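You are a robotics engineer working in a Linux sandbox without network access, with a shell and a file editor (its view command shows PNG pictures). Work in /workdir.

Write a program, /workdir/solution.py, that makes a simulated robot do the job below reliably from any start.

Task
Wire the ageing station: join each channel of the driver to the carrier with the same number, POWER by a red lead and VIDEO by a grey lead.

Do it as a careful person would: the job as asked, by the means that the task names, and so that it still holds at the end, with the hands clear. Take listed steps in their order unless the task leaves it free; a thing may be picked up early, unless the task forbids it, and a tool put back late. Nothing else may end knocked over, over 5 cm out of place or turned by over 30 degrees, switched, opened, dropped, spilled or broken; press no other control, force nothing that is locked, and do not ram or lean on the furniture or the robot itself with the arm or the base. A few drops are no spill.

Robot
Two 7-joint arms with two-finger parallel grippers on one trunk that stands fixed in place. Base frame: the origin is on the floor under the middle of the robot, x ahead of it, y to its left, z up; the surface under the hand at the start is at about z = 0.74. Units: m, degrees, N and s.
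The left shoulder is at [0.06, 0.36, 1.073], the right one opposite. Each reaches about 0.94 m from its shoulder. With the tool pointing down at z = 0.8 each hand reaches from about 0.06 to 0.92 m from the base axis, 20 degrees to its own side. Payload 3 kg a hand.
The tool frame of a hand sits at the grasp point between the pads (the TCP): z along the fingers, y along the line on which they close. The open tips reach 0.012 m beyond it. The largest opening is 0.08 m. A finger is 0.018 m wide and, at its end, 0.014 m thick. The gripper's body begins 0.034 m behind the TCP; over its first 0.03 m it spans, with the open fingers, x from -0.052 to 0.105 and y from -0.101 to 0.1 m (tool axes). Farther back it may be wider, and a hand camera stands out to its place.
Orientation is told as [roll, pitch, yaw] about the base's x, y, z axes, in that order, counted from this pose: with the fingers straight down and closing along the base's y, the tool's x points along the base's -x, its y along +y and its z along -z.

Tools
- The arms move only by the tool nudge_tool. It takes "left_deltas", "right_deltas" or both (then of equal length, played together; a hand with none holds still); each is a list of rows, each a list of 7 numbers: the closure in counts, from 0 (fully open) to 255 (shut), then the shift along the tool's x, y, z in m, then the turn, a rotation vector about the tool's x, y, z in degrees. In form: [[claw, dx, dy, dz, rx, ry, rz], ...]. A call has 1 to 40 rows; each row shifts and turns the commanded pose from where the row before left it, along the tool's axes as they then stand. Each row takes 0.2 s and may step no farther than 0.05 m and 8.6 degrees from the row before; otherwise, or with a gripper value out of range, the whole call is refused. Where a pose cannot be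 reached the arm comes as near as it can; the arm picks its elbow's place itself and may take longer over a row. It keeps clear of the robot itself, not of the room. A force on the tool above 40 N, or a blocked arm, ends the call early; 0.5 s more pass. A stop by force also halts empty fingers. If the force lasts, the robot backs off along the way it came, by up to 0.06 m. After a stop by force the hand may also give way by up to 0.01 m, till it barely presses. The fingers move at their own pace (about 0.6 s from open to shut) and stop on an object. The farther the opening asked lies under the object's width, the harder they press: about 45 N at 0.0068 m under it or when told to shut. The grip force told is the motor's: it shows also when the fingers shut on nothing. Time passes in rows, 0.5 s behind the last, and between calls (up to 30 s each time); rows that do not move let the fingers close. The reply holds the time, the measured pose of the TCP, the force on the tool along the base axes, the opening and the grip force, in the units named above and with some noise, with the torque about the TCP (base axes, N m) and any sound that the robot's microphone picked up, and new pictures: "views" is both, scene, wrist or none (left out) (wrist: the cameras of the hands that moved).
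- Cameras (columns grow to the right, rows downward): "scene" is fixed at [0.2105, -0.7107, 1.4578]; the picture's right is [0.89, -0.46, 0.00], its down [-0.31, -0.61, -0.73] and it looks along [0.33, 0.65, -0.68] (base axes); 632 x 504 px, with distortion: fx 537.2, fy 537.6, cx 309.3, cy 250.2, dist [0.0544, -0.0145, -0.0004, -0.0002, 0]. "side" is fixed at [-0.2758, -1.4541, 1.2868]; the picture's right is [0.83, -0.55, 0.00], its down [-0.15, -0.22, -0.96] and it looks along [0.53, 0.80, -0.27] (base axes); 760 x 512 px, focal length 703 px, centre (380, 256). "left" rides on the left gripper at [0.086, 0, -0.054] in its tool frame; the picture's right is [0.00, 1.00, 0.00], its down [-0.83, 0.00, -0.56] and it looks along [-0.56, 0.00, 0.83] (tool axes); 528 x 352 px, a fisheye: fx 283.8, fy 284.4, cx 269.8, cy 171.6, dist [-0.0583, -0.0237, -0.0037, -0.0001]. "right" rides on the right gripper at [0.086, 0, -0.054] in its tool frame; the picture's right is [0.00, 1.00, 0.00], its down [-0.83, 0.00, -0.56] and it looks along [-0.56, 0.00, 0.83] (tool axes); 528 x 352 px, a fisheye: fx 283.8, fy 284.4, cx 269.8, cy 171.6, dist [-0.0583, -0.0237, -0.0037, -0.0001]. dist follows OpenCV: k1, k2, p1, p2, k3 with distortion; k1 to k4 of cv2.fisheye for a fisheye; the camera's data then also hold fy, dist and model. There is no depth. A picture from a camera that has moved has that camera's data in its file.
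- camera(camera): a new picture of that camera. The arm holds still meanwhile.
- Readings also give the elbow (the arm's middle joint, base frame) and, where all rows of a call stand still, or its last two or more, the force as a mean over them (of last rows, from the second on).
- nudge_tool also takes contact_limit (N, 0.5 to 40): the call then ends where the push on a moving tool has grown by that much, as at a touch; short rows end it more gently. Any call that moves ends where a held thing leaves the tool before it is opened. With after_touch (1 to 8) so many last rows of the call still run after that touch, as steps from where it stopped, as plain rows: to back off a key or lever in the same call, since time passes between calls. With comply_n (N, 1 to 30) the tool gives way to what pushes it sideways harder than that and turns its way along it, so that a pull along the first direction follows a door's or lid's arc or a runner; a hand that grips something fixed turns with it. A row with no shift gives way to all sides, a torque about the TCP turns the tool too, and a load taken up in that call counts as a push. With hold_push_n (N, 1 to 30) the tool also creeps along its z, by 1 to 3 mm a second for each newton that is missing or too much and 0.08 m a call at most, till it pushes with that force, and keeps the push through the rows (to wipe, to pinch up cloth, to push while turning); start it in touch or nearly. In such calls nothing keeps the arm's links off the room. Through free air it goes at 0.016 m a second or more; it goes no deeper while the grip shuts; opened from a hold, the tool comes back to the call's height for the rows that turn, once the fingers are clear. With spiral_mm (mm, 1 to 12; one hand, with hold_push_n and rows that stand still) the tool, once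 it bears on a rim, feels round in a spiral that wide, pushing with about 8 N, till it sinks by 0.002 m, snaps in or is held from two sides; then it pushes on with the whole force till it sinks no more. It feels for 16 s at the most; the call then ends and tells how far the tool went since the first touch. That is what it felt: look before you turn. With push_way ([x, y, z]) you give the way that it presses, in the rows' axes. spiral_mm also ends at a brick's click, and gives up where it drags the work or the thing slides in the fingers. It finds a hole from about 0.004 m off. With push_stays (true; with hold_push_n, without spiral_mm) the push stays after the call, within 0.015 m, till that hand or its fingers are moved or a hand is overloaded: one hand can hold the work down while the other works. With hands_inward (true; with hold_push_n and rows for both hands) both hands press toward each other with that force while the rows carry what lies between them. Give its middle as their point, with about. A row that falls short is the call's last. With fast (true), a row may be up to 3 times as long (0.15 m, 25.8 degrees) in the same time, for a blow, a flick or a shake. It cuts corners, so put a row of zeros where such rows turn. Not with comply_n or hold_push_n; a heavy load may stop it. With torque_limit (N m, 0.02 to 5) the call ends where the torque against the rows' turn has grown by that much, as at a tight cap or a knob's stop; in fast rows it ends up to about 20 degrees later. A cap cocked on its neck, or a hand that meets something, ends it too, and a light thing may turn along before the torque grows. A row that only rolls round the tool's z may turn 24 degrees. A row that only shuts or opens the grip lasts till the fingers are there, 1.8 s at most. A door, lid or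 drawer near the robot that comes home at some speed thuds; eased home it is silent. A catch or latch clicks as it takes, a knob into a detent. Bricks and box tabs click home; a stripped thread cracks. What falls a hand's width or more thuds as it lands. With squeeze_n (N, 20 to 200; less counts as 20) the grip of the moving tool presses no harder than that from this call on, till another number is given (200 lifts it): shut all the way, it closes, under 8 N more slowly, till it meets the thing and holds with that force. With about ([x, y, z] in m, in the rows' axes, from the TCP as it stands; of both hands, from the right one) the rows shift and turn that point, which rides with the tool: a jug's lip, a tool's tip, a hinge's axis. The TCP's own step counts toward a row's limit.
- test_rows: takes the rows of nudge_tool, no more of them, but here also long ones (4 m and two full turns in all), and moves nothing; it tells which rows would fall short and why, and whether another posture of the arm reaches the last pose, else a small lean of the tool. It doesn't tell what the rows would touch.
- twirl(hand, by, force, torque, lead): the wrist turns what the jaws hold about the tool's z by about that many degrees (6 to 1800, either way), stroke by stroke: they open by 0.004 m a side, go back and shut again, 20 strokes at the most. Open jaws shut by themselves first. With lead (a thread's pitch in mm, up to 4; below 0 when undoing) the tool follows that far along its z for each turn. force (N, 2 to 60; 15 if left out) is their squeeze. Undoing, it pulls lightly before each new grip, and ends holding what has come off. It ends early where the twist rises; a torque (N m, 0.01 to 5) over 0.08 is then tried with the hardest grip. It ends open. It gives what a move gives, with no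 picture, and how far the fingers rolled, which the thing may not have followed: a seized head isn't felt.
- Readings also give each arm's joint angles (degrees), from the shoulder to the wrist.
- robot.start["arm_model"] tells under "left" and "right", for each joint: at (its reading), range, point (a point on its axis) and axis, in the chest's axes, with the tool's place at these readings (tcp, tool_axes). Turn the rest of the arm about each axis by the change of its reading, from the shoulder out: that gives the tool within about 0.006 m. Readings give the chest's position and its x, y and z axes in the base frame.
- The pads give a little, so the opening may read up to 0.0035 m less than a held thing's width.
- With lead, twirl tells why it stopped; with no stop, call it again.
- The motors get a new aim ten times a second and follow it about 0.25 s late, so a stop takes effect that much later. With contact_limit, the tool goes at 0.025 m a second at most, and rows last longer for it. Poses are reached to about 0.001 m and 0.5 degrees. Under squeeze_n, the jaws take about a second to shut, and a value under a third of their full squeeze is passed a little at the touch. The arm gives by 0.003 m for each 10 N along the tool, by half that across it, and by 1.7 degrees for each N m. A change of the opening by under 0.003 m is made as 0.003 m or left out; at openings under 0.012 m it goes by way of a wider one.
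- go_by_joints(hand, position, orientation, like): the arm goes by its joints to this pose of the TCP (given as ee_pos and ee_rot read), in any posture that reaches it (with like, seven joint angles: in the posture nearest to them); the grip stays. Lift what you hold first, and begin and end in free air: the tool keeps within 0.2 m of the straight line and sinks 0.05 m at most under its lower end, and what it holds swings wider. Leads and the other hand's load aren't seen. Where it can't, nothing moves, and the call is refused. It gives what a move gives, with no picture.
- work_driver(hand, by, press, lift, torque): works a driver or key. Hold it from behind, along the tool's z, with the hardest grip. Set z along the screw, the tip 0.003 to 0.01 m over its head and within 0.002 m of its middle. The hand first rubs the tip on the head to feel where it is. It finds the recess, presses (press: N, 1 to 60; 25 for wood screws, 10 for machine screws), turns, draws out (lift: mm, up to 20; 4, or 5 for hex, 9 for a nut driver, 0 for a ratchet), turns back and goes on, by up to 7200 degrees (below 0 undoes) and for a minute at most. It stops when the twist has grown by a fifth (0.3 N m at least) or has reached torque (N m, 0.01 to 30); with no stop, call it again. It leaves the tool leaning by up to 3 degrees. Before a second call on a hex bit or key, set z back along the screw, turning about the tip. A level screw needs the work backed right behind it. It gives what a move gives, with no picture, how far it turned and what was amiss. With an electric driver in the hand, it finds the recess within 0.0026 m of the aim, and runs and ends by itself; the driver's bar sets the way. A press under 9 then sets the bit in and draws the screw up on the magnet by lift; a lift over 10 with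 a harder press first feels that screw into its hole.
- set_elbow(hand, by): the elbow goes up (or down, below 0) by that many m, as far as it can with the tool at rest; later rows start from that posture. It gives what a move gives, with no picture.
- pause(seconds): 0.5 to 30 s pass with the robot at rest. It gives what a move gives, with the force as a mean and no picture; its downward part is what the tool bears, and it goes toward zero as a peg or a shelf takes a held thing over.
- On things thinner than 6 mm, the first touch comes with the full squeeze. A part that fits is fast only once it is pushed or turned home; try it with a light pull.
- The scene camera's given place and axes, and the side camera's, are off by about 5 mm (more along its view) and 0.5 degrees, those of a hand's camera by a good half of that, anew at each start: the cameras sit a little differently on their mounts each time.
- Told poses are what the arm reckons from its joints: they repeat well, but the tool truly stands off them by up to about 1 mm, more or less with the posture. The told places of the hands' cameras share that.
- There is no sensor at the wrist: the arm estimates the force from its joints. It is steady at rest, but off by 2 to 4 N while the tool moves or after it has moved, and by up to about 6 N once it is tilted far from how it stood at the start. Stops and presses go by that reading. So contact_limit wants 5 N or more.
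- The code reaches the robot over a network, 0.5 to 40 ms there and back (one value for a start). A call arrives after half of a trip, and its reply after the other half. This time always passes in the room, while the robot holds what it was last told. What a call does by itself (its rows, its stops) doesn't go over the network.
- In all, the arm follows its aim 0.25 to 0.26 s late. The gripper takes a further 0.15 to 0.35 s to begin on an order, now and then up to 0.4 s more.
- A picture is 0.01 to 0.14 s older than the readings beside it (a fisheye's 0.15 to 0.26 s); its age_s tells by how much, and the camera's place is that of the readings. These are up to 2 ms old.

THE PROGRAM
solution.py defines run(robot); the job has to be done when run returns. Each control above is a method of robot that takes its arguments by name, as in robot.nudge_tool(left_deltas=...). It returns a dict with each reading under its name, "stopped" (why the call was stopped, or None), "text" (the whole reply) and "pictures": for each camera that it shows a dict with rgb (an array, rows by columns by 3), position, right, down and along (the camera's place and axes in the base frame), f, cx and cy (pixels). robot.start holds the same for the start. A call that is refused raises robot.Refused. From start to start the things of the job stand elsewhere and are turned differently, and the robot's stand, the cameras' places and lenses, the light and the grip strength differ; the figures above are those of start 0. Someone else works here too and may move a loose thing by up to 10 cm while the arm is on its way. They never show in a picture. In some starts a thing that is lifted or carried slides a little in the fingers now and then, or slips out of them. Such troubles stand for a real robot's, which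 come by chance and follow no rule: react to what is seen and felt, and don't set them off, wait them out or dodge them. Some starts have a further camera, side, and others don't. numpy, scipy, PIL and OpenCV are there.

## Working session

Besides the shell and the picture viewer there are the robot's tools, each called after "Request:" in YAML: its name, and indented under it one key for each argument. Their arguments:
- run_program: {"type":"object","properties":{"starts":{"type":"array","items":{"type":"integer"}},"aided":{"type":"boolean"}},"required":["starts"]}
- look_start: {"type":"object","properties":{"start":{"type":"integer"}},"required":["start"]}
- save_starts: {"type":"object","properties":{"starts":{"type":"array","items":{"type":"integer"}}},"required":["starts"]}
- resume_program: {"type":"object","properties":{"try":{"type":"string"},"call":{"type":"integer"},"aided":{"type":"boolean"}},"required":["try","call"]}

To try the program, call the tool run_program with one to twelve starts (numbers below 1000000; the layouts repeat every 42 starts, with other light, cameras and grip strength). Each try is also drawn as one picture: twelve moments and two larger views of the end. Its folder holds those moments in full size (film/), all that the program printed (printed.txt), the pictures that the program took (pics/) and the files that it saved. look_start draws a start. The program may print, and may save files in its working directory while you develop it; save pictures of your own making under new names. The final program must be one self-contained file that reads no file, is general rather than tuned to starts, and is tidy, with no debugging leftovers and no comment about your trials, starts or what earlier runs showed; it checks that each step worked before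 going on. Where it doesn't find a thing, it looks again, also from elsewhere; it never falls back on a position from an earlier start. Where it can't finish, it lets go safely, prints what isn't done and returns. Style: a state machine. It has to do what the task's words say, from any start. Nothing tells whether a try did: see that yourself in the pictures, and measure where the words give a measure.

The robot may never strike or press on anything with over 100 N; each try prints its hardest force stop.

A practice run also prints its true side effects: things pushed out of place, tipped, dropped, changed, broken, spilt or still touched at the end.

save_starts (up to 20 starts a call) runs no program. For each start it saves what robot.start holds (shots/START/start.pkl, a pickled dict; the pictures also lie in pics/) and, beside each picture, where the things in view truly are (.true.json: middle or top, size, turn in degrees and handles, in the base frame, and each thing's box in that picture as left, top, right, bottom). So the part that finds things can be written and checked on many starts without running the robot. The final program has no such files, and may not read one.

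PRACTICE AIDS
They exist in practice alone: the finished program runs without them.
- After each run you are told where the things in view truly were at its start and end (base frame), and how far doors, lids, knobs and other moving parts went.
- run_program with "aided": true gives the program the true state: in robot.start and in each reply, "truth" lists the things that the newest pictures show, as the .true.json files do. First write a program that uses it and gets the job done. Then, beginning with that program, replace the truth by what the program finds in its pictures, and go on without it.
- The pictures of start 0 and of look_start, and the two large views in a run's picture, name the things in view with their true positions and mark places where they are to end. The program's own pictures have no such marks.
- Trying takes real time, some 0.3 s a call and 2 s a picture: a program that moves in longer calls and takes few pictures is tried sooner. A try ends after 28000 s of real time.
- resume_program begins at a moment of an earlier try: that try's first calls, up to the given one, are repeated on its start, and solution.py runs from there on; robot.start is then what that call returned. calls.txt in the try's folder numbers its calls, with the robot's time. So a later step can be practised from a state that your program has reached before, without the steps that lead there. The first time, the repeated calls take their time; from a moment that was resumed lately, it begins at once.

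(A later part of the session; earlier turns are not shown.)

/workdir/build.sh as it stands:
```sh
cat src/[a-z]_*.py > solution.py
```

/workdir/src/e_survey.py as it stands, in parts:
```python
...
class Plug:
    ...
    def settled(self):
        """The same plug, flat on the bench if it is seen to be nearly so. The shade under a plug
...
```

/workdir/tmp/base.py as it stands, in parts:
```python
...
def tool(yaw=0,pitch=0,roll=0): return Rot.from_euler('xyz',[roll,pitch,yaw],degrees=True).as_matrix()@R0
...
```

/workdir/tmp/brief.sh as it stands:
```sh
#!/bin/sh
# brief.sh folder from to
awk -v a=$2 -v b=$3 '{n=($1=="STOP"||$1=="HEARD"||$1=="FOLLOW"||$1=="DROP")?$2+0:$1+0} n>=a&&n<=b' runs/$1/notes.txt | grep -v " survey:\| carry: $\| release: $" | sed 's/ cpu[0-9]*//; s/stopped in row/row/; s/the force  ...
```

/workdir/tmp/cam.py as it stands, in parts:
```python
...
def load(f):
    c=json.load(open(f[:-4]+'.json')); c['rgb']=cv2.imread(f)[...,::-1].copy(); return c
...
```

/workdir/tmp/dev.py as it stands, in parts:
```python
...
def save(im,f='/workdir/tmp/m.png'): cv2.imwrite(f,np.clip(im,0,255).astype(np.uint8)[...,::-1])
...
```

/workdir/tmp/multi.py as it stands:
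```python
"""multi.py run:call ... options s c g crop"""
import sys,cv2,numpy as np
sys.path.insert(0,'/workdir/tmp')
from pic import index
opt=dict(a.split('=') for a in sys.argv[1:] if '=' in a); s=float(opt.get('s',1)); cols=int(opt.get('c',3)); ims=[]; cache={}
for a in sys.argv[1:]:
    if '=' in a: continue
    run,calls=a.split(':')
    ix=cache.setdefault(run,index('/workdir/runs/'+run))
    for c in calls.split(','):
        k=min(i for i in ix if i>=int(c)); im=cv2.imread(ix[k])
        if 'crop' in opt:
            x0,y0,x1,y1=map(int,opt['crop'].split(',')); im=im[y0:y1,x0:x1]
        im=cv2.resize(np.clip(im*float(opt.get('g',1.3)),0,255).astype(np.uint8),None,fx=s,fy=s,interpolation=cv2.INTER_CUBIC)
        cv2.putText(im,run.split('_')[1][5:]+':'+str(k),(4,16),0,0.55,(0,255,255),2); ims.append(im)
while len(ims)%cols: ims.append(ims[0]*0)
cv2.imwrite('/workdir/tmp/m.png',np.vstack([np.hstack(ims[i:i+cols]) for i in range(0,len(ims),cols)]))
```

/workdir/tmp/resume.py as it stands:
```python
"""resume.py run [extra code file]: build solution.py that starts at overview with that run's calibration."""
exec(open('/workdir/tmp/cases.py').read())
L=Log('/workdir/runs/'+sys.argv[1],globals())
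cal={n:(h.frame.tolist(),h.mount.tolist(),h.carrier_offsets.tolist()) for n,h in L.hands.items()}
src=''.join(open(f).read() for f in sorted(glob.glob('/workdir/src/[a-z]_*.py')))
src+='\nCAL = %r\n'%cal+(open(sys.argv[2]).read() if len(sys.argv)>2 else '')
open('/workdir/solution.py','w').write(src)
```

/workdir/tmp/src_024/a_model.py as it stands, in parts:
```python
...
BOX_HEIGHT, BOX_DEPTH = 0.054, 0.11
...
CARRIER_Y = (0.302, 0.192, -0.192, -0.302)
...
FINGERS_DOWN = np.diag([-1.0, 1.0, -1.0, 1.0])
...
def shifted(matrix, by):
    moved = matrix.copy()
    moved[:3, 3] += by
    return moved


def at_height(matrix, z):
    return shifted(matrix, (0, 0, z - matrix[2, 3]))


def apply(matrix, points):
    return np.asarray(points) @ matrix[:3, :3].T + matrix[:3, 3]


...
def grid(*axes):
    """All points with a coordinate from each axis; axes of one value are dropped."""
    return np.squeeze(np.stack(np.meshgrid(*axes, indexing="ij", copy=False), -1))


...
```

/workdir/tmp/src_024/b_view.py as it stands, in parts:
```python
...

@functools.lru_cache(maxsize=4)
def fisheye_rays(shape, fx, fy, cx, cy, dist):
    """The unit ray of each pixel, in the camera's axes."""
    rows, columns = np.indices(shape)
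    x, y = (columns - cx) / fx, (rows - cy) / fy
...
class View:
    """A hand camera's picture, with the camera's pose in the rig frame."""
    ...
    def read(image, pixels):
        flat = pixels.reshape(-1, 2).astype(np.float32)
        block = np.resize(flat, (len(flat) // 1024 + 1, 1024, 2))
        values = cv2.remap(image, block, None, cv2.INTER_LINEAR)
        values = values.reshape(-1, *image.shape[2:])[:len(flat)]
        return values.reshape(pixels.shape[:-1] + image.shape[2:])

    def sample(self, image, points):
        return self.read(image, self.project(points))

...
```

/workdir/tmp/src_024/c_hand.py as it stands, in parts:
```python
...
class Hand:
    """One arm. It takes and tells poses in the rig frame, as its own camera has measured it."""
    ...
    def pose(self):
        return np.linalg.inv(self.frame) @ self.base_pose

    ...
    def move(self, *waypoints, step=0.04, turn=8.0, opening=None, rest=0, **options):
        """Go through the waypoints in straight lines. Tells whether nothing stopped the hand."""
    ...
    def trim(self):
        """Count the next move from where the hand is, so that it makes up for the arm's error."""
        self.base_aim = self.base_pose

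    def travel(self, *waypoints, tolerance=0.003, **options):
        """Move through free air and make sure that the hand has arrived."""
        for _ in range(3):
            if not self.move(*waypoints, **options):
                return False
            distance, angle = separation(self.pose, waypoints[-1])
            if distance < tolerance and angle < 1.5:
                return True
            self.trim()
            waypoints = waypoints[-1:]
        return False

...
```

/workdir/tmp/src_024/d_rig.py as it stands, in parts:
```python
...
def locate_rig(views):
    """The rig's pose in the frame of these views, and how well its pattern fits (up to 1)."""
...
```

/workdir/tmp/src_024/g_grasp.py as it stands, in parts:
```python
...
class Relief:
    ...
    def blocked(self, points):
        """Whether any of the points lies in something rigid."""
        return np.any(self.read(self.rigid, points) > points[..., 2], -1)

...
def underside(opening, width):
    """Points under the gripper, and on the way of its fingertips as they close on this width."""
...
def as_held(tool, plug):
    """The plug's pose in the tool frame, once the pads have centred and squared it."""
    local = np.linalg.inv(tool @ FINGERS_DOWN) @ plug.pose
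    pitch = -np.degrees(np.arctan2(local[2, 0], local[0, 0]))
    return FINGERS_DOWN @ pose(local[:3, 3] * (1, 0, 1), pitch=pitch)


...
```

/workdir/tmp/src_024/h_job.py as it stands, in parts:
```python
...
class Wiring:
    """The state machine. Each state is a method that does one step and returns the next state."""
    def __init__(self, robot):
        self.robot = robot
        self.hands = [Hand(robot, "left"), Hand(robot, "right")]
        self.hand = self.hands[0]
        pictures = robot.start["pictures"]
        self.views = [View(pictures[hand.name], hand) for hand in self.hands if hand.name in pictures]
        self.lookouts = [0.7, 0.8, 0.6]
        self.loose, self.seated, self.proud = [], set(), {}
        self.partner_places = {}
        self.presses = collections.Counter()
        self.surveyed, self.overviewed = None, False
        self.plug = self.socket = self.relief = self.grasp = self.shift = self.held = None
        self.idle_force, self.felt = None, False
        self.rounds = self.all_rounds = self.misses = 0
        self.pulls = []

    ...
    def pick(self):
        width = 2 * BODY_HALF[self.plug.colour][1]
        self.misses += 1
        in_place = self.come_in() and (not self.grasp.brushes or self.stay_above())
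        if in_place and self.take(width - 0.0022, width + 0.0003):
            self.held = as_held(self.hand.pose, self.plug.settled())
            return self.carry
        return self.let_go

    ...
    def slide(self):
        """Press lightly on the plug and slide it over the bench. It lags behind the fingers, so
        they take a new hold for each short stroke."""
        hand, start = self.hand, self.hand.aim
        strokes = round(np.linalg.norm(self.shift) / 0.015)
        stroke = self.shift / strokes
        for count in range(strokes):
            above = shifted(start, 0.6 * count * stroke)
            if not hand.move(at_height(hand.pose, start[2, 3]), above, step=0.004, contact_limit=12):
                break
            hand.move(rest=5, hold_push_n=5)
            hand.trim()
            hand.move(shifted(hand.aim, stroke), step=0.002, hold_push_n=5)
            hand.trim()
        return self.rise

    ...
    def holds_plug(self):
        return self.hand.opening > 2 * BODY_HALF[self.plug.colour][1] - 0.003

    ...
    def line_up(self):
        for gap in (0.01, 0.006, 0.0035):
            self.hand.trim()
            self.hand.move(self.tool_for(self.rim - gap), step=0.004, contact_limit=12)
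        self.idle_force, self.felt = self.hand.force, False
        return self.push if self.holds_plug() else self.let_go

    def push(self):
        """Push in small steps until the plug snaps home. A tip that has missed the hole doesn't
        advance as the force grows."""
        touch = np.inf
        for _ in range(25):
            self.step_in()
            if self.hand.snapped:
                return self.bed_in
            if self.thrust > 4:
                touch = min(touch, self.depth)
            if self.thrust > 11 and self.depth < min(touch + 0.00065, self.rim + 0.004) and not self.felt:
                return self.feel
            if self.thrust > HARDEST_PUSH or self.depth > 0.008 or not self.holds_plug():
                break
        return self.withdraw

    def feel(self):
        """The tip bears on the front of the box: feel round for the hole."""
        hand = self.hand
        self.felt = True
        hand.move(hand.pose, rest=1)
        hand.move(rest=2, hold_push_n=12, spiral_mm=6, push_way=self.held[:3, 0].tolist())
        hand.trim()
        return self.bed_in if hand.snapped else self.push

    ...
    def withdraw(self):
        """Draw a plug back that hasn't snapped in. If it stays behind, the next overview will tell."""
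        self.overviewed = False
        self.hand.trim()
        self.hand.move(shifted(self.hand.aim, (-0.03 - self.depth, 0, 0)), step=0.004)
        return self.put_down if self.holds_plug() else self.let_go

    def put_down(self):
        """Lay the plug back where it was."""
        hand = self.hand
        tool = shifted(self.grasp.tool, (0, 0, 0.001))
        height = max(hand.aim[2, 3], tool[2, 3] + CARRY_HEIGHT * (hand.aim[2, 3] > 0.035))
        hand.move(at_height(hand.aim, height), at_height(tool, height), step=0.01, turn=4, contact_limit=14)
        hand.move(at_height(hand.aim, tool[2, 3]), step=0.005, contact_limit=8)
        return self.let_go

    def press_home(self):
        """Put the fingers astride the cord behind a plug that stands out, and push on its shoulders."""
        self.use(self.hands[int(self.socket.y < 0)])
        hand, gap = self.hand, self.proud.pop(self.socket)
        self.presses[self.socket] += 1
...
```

View /workdir/tmp/m.png

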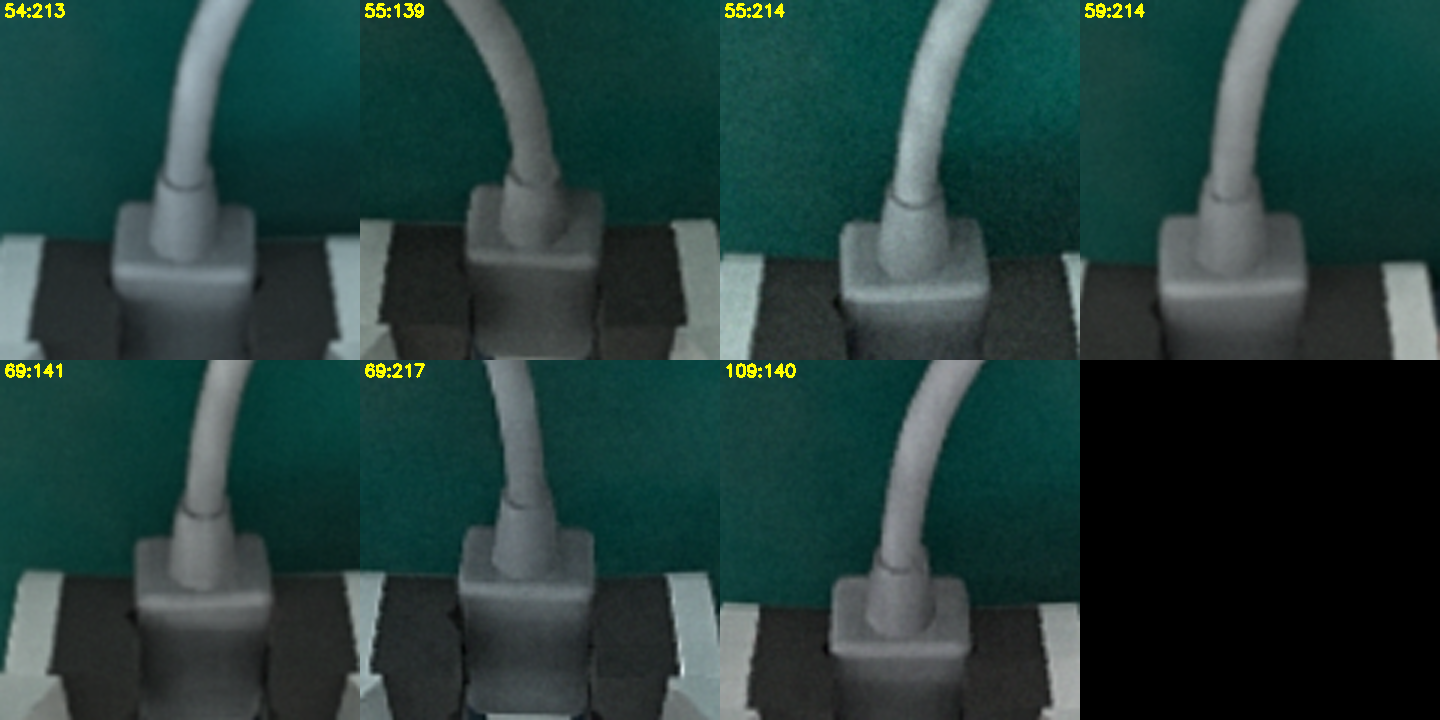

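```bash
cd /workdir; cat > tmp/calls.py <<'E'
import json,sys
L=json.load(open('/workdir/runs/%s/log.json'%sys.argv[1]))
h='left'
for i in range(int(sys.argv[2]),int(sys.argv[3])+1):
    n,k,o=L[i]
    if 'left_deltas' in k: h='left'
    if 'right_deltas' in k: h='right'
    print(i,'t%.0f'%o.get('time',0),n[:6],h[0],{a[-6:]:((len(b),b[0][0]) if 'deltas' in a else b) for a,b in k.items() if a!='push_way'},o.get(h+'_ee_pos'),o.get(h+'_ee_rot'),o.get(h+'_wrist_force'),o.get(h+'_gripper_width'),(o.get('stopped') or '')[:50],o['text'][:30] if 'spiral_mm' not in k else '')
E
python3 tmp/calls.py 025_start48 305 337; python3 tmp/multi.py 025_start48:304,312,339,348 c=2 s=1.3; grep -h HEARD runs/0[12]*/notes.txt | wc -l; grep HEARD runs/0[12]*/notes.txt
```

```text
305 t456 nudge_ r {'deltas': (1, 172)} [0.7233, -0.1026, 0.8171] [6.0, 0.1, -7.7] [-0.8, 0.6, -0.5] 0.026  
306 t457 nudge_ r {'deltas': (1, 172)} [0.7234, -0.1024, 0.8025] [6.0, 0.1, -7.7] [-0.1, 0.3, -0.5] 0.026  
307 t459 nudge_ r {'deltas': (8, 172), '_limit': 10} [0.7246, -0.1036, 0.7683] [6.0, 0.1, -8.7] [-0.1, -0.1, -1.0] 0.026  
308 t461 nudge_ r {'deltas': (5, 172), '_limit': 8} [0.7245, -0.103, 0.7547] [6.0, 0.1, -8.2] [1.3, 0.0, 1.1] 0.026 stopped in row 5 (right hand): the force on the to 
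309 t462 nudge_ r {'deltas': (2, 255)} [0.7244, -0.1031, 0.7547] [6.0, 0.1, -8.2] [-0.4, -0.5, 0.3] 0.0152  
310 t468 nudge_ r {'deltas': (16, 255), '_limit': 13.0} [0.746, -0.0556, 0.7845] [5.8, -0.1, -0.3] [-0.2, -0.1, -0.2] 0.0152  
311 t469 pause r {'econds': 0.6} [0.746, -0.0556, 0.7846] [5.8, -0.1, -0.3] [-0.2, 0.0, -0.3] 0.0152  
312 t0 camera r {'camera': 'right'} None None None None  
313 t470 nudge_ r {'deltas': (2, 255), '_limit': 12} [0.7541, -0.0574, 0.7852] [6.3, 0.1, 0.1] [-0.5, 0.6, 0.5] 0.0152  
314 t471 nudge_ r {'deltas': (1, 255), '_limit': 12} [0.7569, -0.0551, 0.784] [5.8, 0.0, 0.2] [-0.9, 0.5, 0.1] 0.0152  
315 t472 nudge_ r {'deltas': (1, 255), '_limit': 12} [0.7604, -0.0566, 0.7849] [5.8, 0.0, 0.1] [0.5, -0.2, -0.1] 0.0152  
316 t472 nudge_ r {'deltas': (1, 255)} [0.7622, -0.0563, 0.7848] [5.8, 0.0, 0.1] [-1.2, 0.0, -0.7] 0.0152  
317 t473 nudge_ r {'deltas': (1, 255)} [0.7637, -0.0564, 0.7835] [5.8, 0.2, 0.2] [-1.9, 1.4, -1.9] 0.0152  
318 t474 nudge_ r {'deltas': (1, 255)} [0.7641, -0.0562, 0.7837] [5.7, 0.5, 0.2] [-8.8, 0.8, -1.2] 0.0152  
319 t475 nudge_ r {'deltas': (1, 255)} [0.7642, -0.0561, 0.7838] [5.6, 0.7, 0.2] [-16.0, -1.5, 0.8] 0.0152  
320 t476 nudge_ r {'deltas': (2, 255)} [0.7642, -0.0562, 0.7839] [5.5, 0.9, 0.2] [-2.4, 1.3, -0.6] 0.0152  
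321 t483 nudge_ r {'deltas': (2, 255), 'push_n': 12, 'ral_mm': 6} [0.7645, -0.0567, 0.7846] [4.7, 2.2, 1.4] [-1.0, 0.6, -0.6] 0.0152 stopped in row 2 (right hand): it sank and bears a 
322 t484 nudge_ r {'deltas': (1, 255)} [0.7646, -0.0566, 0.7847] [4.6, 2.4, 1.3] [-8.3, -1.7, 1.3] 0.0152  
323 t484 nudge_ r {'deltas': (1, 255)} [0.7646, -0.0566, 0.7847] [4.5, 2.5, 1.3] [-16.0, -2.8, 3.2] 0.0152  
324 t485 nudge_ r {'deltas': (1, 255)} [0.7646, -0.0566, 0.7848] [4.4, 2.7, 1.3] [-23.6, -5.3, 5.4] 0.0152  
325 t486 nudge_ r {'deltas': (1, 255)} [0.7647, -0.0564, 0.7848] [4.3, 2.9, 1.3] [-30.9, -7.5, 7.2] 0.0152  
326 t486 nudge_ r {'deltas': (1, 255)} [0.7649, -0.0563, 0.7848] [4.2, 3.2, 1.2] [-7.7, -1.7, 2.0] 0.015 stopped in row 1 (right hand): the force on the to 
327 t487 nudge_ r {'deltas': (1, 255)} [0.7649, -0.0562, 0.7848] [4.2, 3.3, 1.1] [-15.3, -4.1, 4.4] 0.015  
328 t488 nudge_ r {'deltas': (1, 255)} [0.765, -0.0562, 0.7849] [4.1, 3.4, 1.1] [-23.1, -5.0, 7.1] 0.015  
329 t489 nudge_ r {'deltas': (1, 255)} [0.765, -0.0562, 0.7849] [4.0, 3.6, 1.0] [-30.8, -7.4, 9.4] 0.015  
330 t489 nudge_ r {'deltas': (1, 255)} [0.7652, -0.0561, 0.7848] [3.9, 3.8, 0.9] [-33.7, -8.3, 9.7] 0.015  
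331 t491 nudge_ r {'deltas': (5, 255)} [0.7545, -0.0564, 0.7839] [4.3, 3.1, 1.2] [1.1, 1.2, -0.9] 0.015  
332 t495 nudge_ r {'deltas': (10, 255), '_limit': 14} [0.7332, -0.1037, 0.8148] [6.5, -0.3, -7.9] [-0.5, 1.2, -0.1] 0.015  
333 t498 nudge_ r {'deltas': (13, 255), '_limit': 8} [0.7335, -0.1038, 0.7547] [6.6, -0.6, -7.8] [-1.3, -0.2, 2.4] 0.015  
334 t499 nudge_ r {'deltas': (2, 185)} [0.7335, -0.1031, 0.7549] [6.6, -0.5, -7.8] [-1.1, 2.0, 2.6] 0.022  
335 t506 nudge_ r {'deltas': (17, 185), '_limit': 11} [0.732, -0.1051, 0.9174] [6.6, -0.6, -7.8] [-0.2, 0.7, -0.1] 0.022  heard: thud
336 t508 nudge_ r {'deltas': (4, 0)} [0.7318, -0.2337, 0.947] [0.8, 19.4, 0.6] [-0.5, 1.7, 0.5] 0.08  
337 t509 nudge_ r {'deltas': (1, 0)} [0.7245, -0.2328, 0.9478] [-0.3, 20.1, -0.4] [0.2, 0.6, 0.8] 0.08  
2
runs/013_start5/notes.txt:     HEARD 303 heard: thud
runs/025_start48/notes.txt:     HEARD 335 heard: thud
```

View /workdir/tmp/m.png

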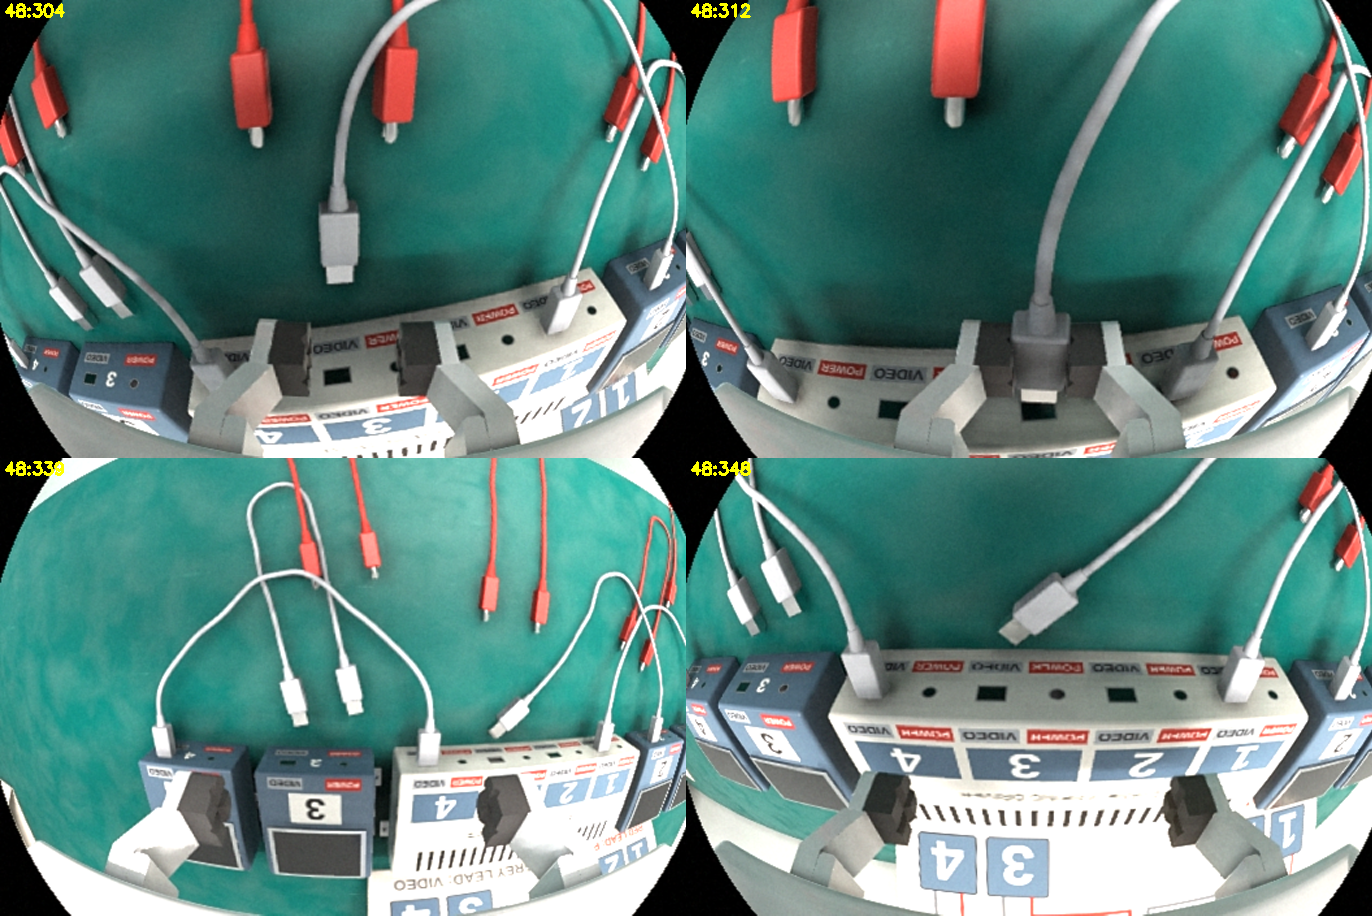

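```bash
cd /workdir; ls shots | sort -n | tr '\n' ' '; python3 - <<'E'
import json,glob,collections
names=collections.Counter()
for f in glob.glob('/workdir/shots/*/pics/*.true.json'):
    d=json.load(open(f))
    for t in (d if isinstance(d,list) else d.get('things',d)):
        names[t['name'] if isinstance(t,dict) and 'name' in t else str(t)[:40]]+=1
print(names.most_common(30))
E
ls shots/5/pics; cat tmp/logviews.py; cat tmp/dev.py
```

```text
0 1 2 3 4 5 6 7 8 9 10 11 12 13 14 15 16 17 18 19 20 21 22 23 24 25 26 27 28 29 30 31 32 33 34 35 36 37 38 39 40 41 [('red plug', 1344), ('red lead', 672), ('grey lead', 336), ('grey plug', 336)]
000_left.json
000_left.png
000_left.true.json
000_right.json
000_right.png
000_right.true.json
000_scene.json
000_scene.png
000_scene.true.json
000_side.json
000_side.png
000_side.true.json
"""Rebuild calibrated views from a logged try without replaying its decisions."""
import sys,json,numpy as np
sys.path.insert(0,'/workdir/tmp')
from PIL import Image
from pic import index
class Log:
    def __init__(self,folder,G):
        self.G=G; self.folder=folder; self.log=json.load(open(folder+'/log.json')); self.ix=index(folder)
        self.notes=open(folder+'/notes.txt').read().split('\n')
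        st=self.log[0][2]
        import os
        if os.path.exists(folder+'/cal.json'):
            class R: start=st
            self.hands={n:G['Hand'](R,n) for n in ('left','right')}
            for n,c in json.load(open(folder+'/cal.json')).items(): h=self.hands[n]; h.frame,h.mount,h.carrier_offsets=map(np.array,c)
            return
        for cam,p in st['pictures'].items(): p['rgb']=np.array(Image.open(f'{folder}/pics/000_{cam}.png').convert('RGB'))
        class R: start=st
        self.hands={n:G['Hand'](R,n) for n in ('left','right')}
        rig,_=G['locate_rig']([G['View'](st['pictures'][n],h) for n,h in self.hands.items()])
        end=int([l for l in self.notes if ' calibrate:' in l][-1].split()[0].split('-')[1])
        for n,h in self.hands.items():
            h.frame=h.frame@rig
            G['calibrate'](h,[self.view(i) for i in self.ix if 0<i<=end and self.log[i][1].get('camera')==n])
    def view(self,i):
        i=min(k for k in self.ix if k>=i)
        (n,p),=self.log[i][2]['pictures'].items(); h=self.hands[n]
        j=i
        while n+'_ee_pos' not in self.log[j][2]: j-=1
        h.note(self.log[j][2]); p=dict(p,rgb=np.array(Image.open(self.ix[i]).convert('RGB')))
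        v=self.G['View'](p,h); v.call=i; v.hand=h; return v
    def views(self,a,b): return [self.view(i) for i in sorted(self.ix) if a<=i<=b]
import sys,glob,pickle,time,json; sys.path.insert(0,'/workdir/tmp')
exec(''.join(open(f).read() for f in sorted(glob.glob('/workdir/src/[a-y]_*.py'))))
np.set_printoptions(precision=4,suppress=True,linewidth=200)
def load_views(start):
    out=[]
    for d in pickle.load(open('/workdir/tmp/views.pkl','rb'))[start]:
        v=View.__new__(View); v.__dict__.update(d); v.rgb=v.rgb.astype(np.float32); v.__dict__.pop('warmth',None); out.append(v)
    return out
def draw_plug(im,view,plug,s=1,col=(255,255,0)):
    for c,h in plug.parts[::3]:
        P=view.project(apply(plug.pose,corners(np.subtract(c,h),np.add(c,h))))
        P=((P+0.5)*s-0.5)
        if P.min()<-100: continue
        for i in range(8):
            for b in (1,2,4):
                if not i&b: cv2.line(im,tuple((P[i]*16).astype(int)),tuple((P[i|b]*16).astype(int)),col,1,cv2.LINE_AA,4)
def save(im,f='/workdir/tmp/m.png'): cv2.imwrite(f,np.clip(im,0,255).astype(np.uint8)[...,::-1])
def crops(vs,pt,ps=(),r=55,s=4,n=8):
    out=[]
    for v in vs:
        c=v.project(np.array(pt,float))
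        if not v.shows(np.array(pt,float)): continue
        a=cv2.resize(v.rgb*1.5,None,fx=s,fy=s,interpolation=cv2.INTER_CUBIC).clip(0,255).astype(np.uint8)
        for p in ps: draw_plug(a,v,p,s)
        a=np.pad(a,((r*s,r*s),(r*s,r*s),(0,0))); x,y=(c*s).astype(int)
        out.append((np.linalg.norm(v.position-pt),a[y:y+2*r*s,x:x+2*r*s]))
    return np.hstack([o[1] for o in sorted(out,key=lambda o:o[0])[:n]])
def topview(vs,y0=-0.5,y1=0.5,x0=-0.4,x1=0.1,cell=0.0006,z=0.003):
    P=grid(np.arange(x1,x0,-cell),np.arange(y1,y0,-cell),[z]); T=0;W=1e-9
    for v in vs:
        ok=~(v.covered_by(gripper_boxes(v.opening),v.tool))
        s=v.sample(np.float32(np.dstack([v.rgb*ok[...,None],ok])),P); d=P-v.position
        w=(abs(d[...,2])/np.linalg.norm(d,axis=-1))[...,None]**30
        T=T+s[...,:3]*w; W=W+s[...,3:]*w
    im=np.clip(T/W*1.4,0,255).astype(np.uint8)
    return im,lambda p:np.stack([(y1-np.asarray(p)[...,1])/cell,(x1-np.asarray(p)[...,0])/cell],-1).round().astype(np.int32)
```

```bash
cd /workdir; cat > tmp/t31.py <<'E'
exec(open('/workdir/tmp/dev.py').read())
cells=[]
for s in range(42):
    st=pickle.load(open(f'shots/{s}/start.pkl','rb'))
    class R: start=st
    hands={n:Hand(R,n) for n in('left','right')}
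    vs=[View(st['pictures'][n],h) for n,h in hands.items()]
    rig,score=locate_rig(vs)
    row=[]
    for y in CARRIER_Y:
        P=apply(rig,grid(np.arange(0.052,0.012,-0.0008),np.arange(y+0.022,y-0.022,-0.0008),[BOX_HEIGHT]))
        v=min(vs,key=lambda v:np.linalg.norm(v.position-P[25,25]))
        im=v.sample(v.rgb,P); row.append(np.clip(im*230/max(im.max(),1),0,255))
    c=np.hstack(row); c=np.pad(c,((3,3),(6,6),(0,0))); cells.append(c)
save(np.vstack([np.hstack(cells[i:i+6]) for i in range(0,42,6)]))
E
python3 tmp/t31.py
```

```text
(no output)
```

View /workdir/tmp/m.png

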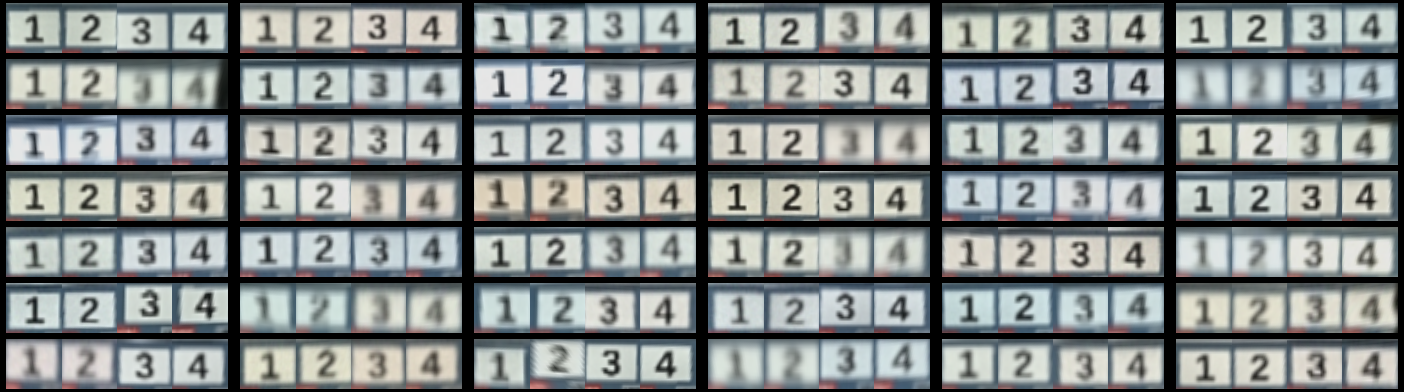

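```bash
cd /workdir; python3 - <<'E'
import re
def sub(f,a,b):
    s=open(f).read(); assert s.count(a)==1,(f,a,s.count(a)); open(f,'w').write(s.replace(a,b))
sub('src/g_grasp.py','''    """The plug's pose in the tool frame, once the pads have centred and squared it."""
    local = np.linalg.inv(tool @ FINGERS_DOWN) @ plug.pose
    pitch = -np.degrees(np.arctan2(local[2, 0], local[0, 0]))
    return FINGERS_DOWN @ pose(local[:3, 3] * (1, 0, 1), pitch=pitch)''','''    """The plug's pose in the tool frame. The pads centre it and square it, but in roll only partly."""
    local = np.linalg.inv(tool @ FINGERS_DOWN) @ plug.pose
    pitch, roll = np.degrees(np.arctan2((-local[2, 0], local[2, 1]), (local[0, 0], local[1, 1])))
    return FINGERS_DOWN @ pose(local[:3, 3] * (1, 0, 1), pitch=pitch, roll=0.6 * roll)''')
f='src/h_job.py'
sub(f,'''        self.idle_force, self.felt = None, False
        self.rounds''','''        self.idle_force, self.in_hole, self.rolls = None, False, []
        self.rounds''')
sub(f,'''            self.held = as_held(self.hand.pose, self.plug.settled())
''','''            self.held, self.rolls = as_held(self.hand.pose, self.plug.settled()), [3, -6]
''')
sub(f,'self.idle_force, self.felt = self.hand.force, False','self.idle_force, self.in_hole = self.hand.force, False')
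sub(f,'''            if self.thrust > 11 and self.depth < min(touch + 0.00065, self.rim + 0.004) and not self.felt:
                return self.feel''','''            stuck = self.thrust > 11 and self.depth < min(touch + 0.00065, self.rim + 0.004)
            if stuck and not self.in_hole:
                return self.feel''')
sub(f,'''        hand = self.hand
        self.felt = True
        hand.move(hand.pose, rest=1)
        hand.move(rest=2, hold_push_n=12, spiral_mm=6, push_way=self.held[:3, 0].tolist())
        hand.trim()
        return self.bed_in if hand.snapped else self.push
''','''        hand = self.hand
        hand.relax()
        on_rim = self.depth
        hand.move(rest=2, hold_push_n=12, spiral_mm=6, push_way=self.held[:3, 0].tolist())
        hand.trim()
        self.in_hole = self.depth > on_rim + 0.0017
        if hand.snapped:
            return self.bed_in
        return self.push if self.in_hole else self.withdraw
''')
sub(f,'''        hand.move(hand.pose, rest=1)
        beside =''','''        hand.relax()
        beside =''')
sub(f,'''        """Draw a plug back that hasn't snapped in. If it stays behind, the next overview will tell."""
        self.overviewed = False
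        self.hand.trim()
        self.hand.move(shifted(self.hand.aim, (-0.03 - self.depth, 0, 0)), step=0.004)
        return self.put_down if self.holds_plug() else self.let_go
''','''        """Draw back a plug that hasn't snapped in. It may sit askew in the fingers, so try it rolled
        either way. If it stays behind, the next overview will tell."""
        self.overviewed = False
        self.hand.relax()
        self.hand.move(shifted(self.hand.aim, (-0.03 - self.depth, 0, 0)), step=0.004)
        if not self.holds_plug():
            return self.let_go
        if not self.rolls:
            return self.put_down
        self.held = self.held @ pose(roll=self.rolls.pop(0))
        return self.line_up
''')
sub(f,'''        """Lay the plug back where it was."""''','''        """Lay the plug back where it was. Its cord may wedge it between the fingers, so they open
        wide if there is room."""''')
sub(f,'''        hand.move(at_height(hand.aim, tool[2, 3]), step=0.005, contact_limit=8)
        return self.let_go
''','''        hand.move(at_height(hand.aim, tool[2, 3]), step=0.005, contact_limit=8)
        hand.move(rest=2, opening=self.grasp.opening)
        hand.move(shifted(hand.aim, (0, 0, 0.015)), step=0.005, contact_limit=10)
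        if not self.relief.blocked(apply(hand.pose, underside(0.045, 0.03))):
            hand.move(rest=2, opening=0.045)
        return self.rise
''')
sub(f,"hand.move(shifted(hand.aim, stroke), step=0.002, hold_push_n=5)","hand.move(shifted(hand.aim, stroke), step=0.002, hold_push_n=5, contact_limit=15)")
sub('src/c_hand.py','''    def travel(self''','''    def relax(self):
        """Stop pressing on whatever the hand bears on."""
        self.move(self.pose, rest=1)

    def travel(self''')
sub('src/b_view.py','''+ 2)


    @functools''','''+ 2)

    @functools''')
E
grep -n "felt" src/*.py; cat > tmp/x.py <<'E'

def HOOK(w, name, n):
    if name == 'choose' and len(w.seated) > HOOK.n0[0]: return w.report
    if name == 'choose' and HOOK.n0[0] == 99: HOOK.n0[0] = len(w.seated)
HOOK.n0 = [99]
Wiring.report = lambda self: None
E
sh tmp/brief.sh 024_start102 440 600 150 | grep -v "line_up\|bed_in"; grep -n "^4[5-7][0-9]\b" runs/024_start102/calls.txt | head -30 | cut -c1-100
```

```text
443-449 t690 push: -1.4:-0 0.1:3 1.0:5 1.9:7 3.1:10 5.3:11 7.1:12 off [0.4 0. ] SNAP
454-454 t699 rise: 
455-454 t699 choose: left r(22,427,7.0 y20 p-2 r-7 m0.72) -> C1r
473-475 t726 approach: r(-4,355,8.6 y54 p-4 r-3 m0.78) no grasp
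476-479 t734 pull_free: r(-4,355,8.6 y54 p-4 r-3 m0.78) grasp (-11.2,359.8,24.0 y-25.0 p0.0 r0.0) o4 c6.8 s0 shift [-37.  26.]
     STOP 482 row 7: LIMIT 40 N 
480-488 t748 slide: 
489-489 t756 rise: 
499-501 t774 approach: r(-7,351,8.3 y54 p-3 r-2 m0.78) no grasp
502-505 t782 pull_free: r(-7,351,8.3 y54 p-3 r-2 m0.78) grasp (-14.3,344.4,23.9 y0.0 p-8.0 r0.0) o4 c11.3 s0 shift [-45.   4.]
     STOP 511 row 5: LIMIT 40 N 
506-514 t795 slide: 
515-515 t802 rise: 
525-527 t820 approach: r(-11,343,8.4 y52 p-5 r-6 m0.75) no grasp
528-531 t828 pull_free: r(-11,343,8.4 y52 p-5 r-6 m0.75) grasp (-17.0,336.6,24.0 y0.0 p0.0 r0.0) o4 c13.0 s0 shift [-45.  -6.]
532-540 t842 slide: 
541-541 t850 rise: 
552-554 t867 approach: r(-15,337,7.6 y52 p-2 r-6 m0.78) no grasp
555-558 t876 pull_free: r(-15,337,7.6 y52 p-2 r-6 m0.78) grasp (-14.7,325.9,24.0 y0.0 p0.0 r0.0) o4 c16.2 s0 shift [-45.  -6.]
559-567 t890 slide: 
568-568 t896 rise: 
579-581 t913 approach: r(-35,331,7.4 y51 p-3 r-9 m0.79) grasp (-38.1,331.2,16.9 y51.4 p0.0 r-6.0) o22 c2.8 s0
582-586 t921 pick:  w11.2 held (2.4,0.0,-10.6 y0.0 p-0.2 r0.0)
591-597 t936 push: -1.7:1 0.3:3 1.1:5 2.2:8 2.8:10 4.0:14 6.6:13 off [-0.1 -0.6] SNAP
450:450 690.4 s nudge_tool
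451:451 691.4 s nudge_tool
452:452 692.5 s nudge_tool
453:453 693.2 s nudge_tool
454:454 699.2 s nudge_tool
455:455 701.0 s nudge_tool
456:456 702.2 s pause
457:457 702.2 s camera
458:458 703.7 s nudge_tool
459:459 704.9 s pause
460:460 704.9 s camera
461:461 706.6 s nudge_tool
462:462 707.7 s pause
463:463 707.7 s camera
464:464 711.6 s nudge_tool
465:465 712.7 s pause
466:466 712.8 s camera
467:467 714.3 s nudge_tool
468:468 715.4 s pause
469:469 715.4 s camera
470:470 717.0 s nudge_tool
471:471 718.1 s pause
472:472 718.1 s camera
473:473 724.8 s nudge_tool
474:474 725.9 s pause
475:475 725.9 s camera
476:476 730.7 s nudge_tool
477:477 731.4 s nudge_tool
478:478 732.2 s nudge_tool
479:479 734.5 s nudge_tool
```

```bash
cd /workdir; python3 tmp/resume.py 024_start102 tmp/x.py
```

```text
(no output)
```

Request:
resume_program:
  try: "024_start102"
  call: 454

```text
start 102: the program ran to its end; ended at 1026 s after 192 calls; force stops 0; side effects: none; picture: runs/027_start102/film.png
truly, at the start (base frame, m): red lead middle [0.63, 0.248, 0.743]; red plug middle [0.717, 0.309, 0.746], turned -68.0 degrees; red plug middle [0.734, 0.266, 0.746], turned -68.0 degrees; red lead middle [0.462, 0.023, 0.743]; red plug middle [0.565, 0.048, 0.746], turned -89.0 degrees; red plug middle [0.566, 0.002, 0.746], turned -89.0 degrees; red lead middle [0.477, -0.164, 0.743]; red plug middle [0.583, -0.156, 0.746], turned -99.0 degrees; red plug middle [0.576, -0.202, 0.746], turned -99.0 degrees; red lead middle [0.471, -0.386, 0.743]; red plug middle [0.571, -0.352, 0.746], turned -84.0 degrees; red plug middle [0.576, -0.398, 0.746], turned -84.0 degrees; grey lead middle [0.471, 0.091, 0.743]; grey plug middle [0.563, 0.147, 0.746], turned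 -71.0 degrees; grey plug middle [0.578, 0.104, 0.746], turned -71.0 degrees; grey lead middle [0.547, -0.035, 0.743]
truly, at the end (base frame, m): red lead middle [0.593, 0.095, 0.765]; red plug middle [0.679, 0.204, 0.776], turned -90.0 degrees; red plug middle [0.679, -0.015, 0.776], turned -91.0 degrees; red lead middle [0.585, 0.0, 0.76]; red plug middle [0.679, 0.094, 0.776], turned -89.0 degrees; red plug middle [0.678, -0.075, 0.775], turned -89.0 degrees; red lead middle [0.583, -0.213, 0.761]; red plug middle [0.679, -0.135, 0.776], turned -90.0 degrees; red plug middle [0.679, -0.29, 0.776], turned -90.0 degrees; red lead middle [0.471, -0.386, 0.743]; red plug middle [0.571, -0.352, 0.746], turned -84.0 degrees; red plug middle [0.576, -0.398, 0.746], turned -84.0 degrees; grey lead middle [0.59, 0.058, 0.763]; grey plug middle [0.68, 0.16, 0.776], turned -90.0 degrees; grey plug middle [0.68, -0.045, 0.776], turned -91.0 degrees; grey lead middle [0.585, -0.023, 0.759]
seated 10 {'overview': 1, 'pull_free': 5, 'slide': 5, 'pick': 1, 'carry': 1, '<lambda>': 1}
```

```bash
cd /workdir; sh tmp/brief.sh 027_start102 0 600 150 | grep -v "line_up\|bed_in\|rise"; python3 tmp/calls.py 027_start102 44 56
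```

```text
1-31 t733 overview: 7+9 r(-2,355,7.5 y51 p2 r5 m0.78) g(-64,-127,7.8 y-34 p-2 r5 m0.68) g(-90,-165,7.9 y-33 p-1 r-5 m0.72) r(-121,-231,7.0 y6 p-2 r3 m
32-32 t749 choose: left r(-2,355,7.5 y51 p2 r5 m0.78) -> C1r
42-44 t768 approach: r(-5,354,8.9 y54 p-4 r-2 m0.75) no grasp
45-48 t776 pull_free: r(-5,354,8.9 y54 p-4 r-2 m0.75) grasp (-11.9,359.2,26.1 y-25.0 p0.0 r0.0) o4 c6.8 s0 shift [-42.  16.]
49-57 t791 slide: 
68-70 t816 approach: r(-6,350,8.5 y51 p-5 r-2 m0.74) no grasp
71-74 t824 pull_free: r(-6,350,8.5 y51 p-5 r-2 m0.74) grasp (-14.1,343.0,23.9 y0.0 p-8.0 r0.0) o4 c11.0 s0 shift [-45.  -5.]
75-83 t839 slide: 
94-96 t862 approach: r(-13,341,8.4 y49 p-4 r0 m0.78) no grasp
97-100 t870 pull_free: r(-13,341,8.4 y49 p-4 r0 m0.78) grasp (-19.4,334.9,24.0 y0.0 p0.0 r0.0) o4 c12.5 s0 shift [-45.  -4.]
101-109 t884 slide: 
120-122 t910 approach: r(-22,333,7.4 y52 p-2 r-7 m0.81) no grasp
123-126 t917 pull_free: r(-22,333,7.4 y52 p-2 r-7 m0.81) grasp (-33.9,331.5,24.0 y0.0 p0.0 r0.0) o4 c12.9 s0 shift [-30.   4.]
127-132 t927 slide: 
143-145 t952 approach: r(-23,332,7.6 y52 p-3 r-7 m0.80) no grasp
146-149 t960 pull_free: r(-23,332,7.6 y52 p-3 r-7 m0.80) grasp (-22.4,321.0,24.0 y0.0 p0.0 r0.0) o4 c16.6 s0 shift [-30.   4.]
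150-155 t969 slide: 
167-169 t993 approach: r(-39,333,6.9 y51 p-3 r-9 m0.80) grasp (-41.7,332.6,16.9 y51.9 p0.0 r-6.0) o22 c2.8 s0
170-174 t1000 pick:  w11.2 held (1.5,0.0,-11.3 y0.0 p0.2 r3.7)
179-186 t1016 push: -1.9:1 -0.3:2 0.9:4 2.2:7 3.1:9 3.9:13 5.8:12 8.1:12 off [-0.  -0.5] SNAP
193-192 t1026 <lambda>: 
44 t0 camera l {'camera': 'left'} None None None None  
45 t772 nudge_ l {'deltas': (5, 242)} [0.6789, 0.2369, 0.8187] [-0.1, 0.3, -25.0] [0.3, -0.6, -0.9] 0.0034  
46 t773 nudge_ l {'deltas': (1, 242)} [0.6789, 0.2369, 0.8188] [-0.1, 0.2, -25.0] [0.2, -0.5, -0.9] 0.0034  
47 t774 nudge_ l {'deltas': (1, 242)} [0.6794, 0.2376, 0.8043] [-0.1, 0.3, -25.0] [-0.7, -1.6, 1.7] 0.0034  
48 t776 nudge_ l {'deltas': (8, 242), '_limit': 10} [0.6803, 0.2389, 0.7695] [-0.1, 0.2, -25.0] [-0.4, -0.7, 1.3] 0.0034  
49 t777 nudge_ l {'deltas': (2, 242), '_limit': 12} [0.6803, 0.2388, 0.7697] [-0.1, 0.2, -25.0] [-0.4, -0.7, 1.3] 0.0034  
50 t779 nudge_ l {'deltas': (5, 242), 'push_n': 5} [0.6803, 0.239, 0.7644] [-0.1, 0.2, -25.0] [-0.6, 0.4, 0.6] 0.0034  
51 t781 nudge_ l {'deltas': (8, 242), 'push_n': 5, '_limit': 15} [0.6665, 0.2445, 0.7607] [0.0, 0.1, -25.0] [0.3, -0.4, 1.1] 0.0034  
52 t782 nudge_ l {'deltas': (5, 242), '_limit': 12} [0.6719, 0.2415, 0.7695] [0.0, 0.1, -25.0] [0.3, -1.2, 1.1] 0.0034  
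53 t784 nudge_ l {'deltas': (5, 242), 'push_n': 5} [0.6723, 0.2416, 0.7647] [0.0, 0.1, -25.5] [0.8, -0.4, 0.8] 0.0034  
54 t786 nudge_ l {'deltas': (8, 242), 'push_n': 5, '_limit': 15} [0.6591, 0.2461, 0.7525] [0.0, -0.3, -25.5] [2.8, -1.6, 4.0] 0.0034  
55 t788 nudge_ l {'deltas': (7, 242), '_limit': 12} [0.6618, 0.2457, 0.7678] [0.0, -0.1, -25.0] [-0.1, -1.0, 1.2] 0.0034  
56 t789 nudge_ l {'deltas': (5, 242), 'push_n': 5} [0.6627, 0.246, 0.76] [0.0, -0.2, -25.0] [0.5, -0.3, 0.7] 0.0034  
```

```bash
cd /workdir; sh build.sh; rm -rf tmp/src_028; cp -r src tmp/src_028
```

```text
(no output)
```

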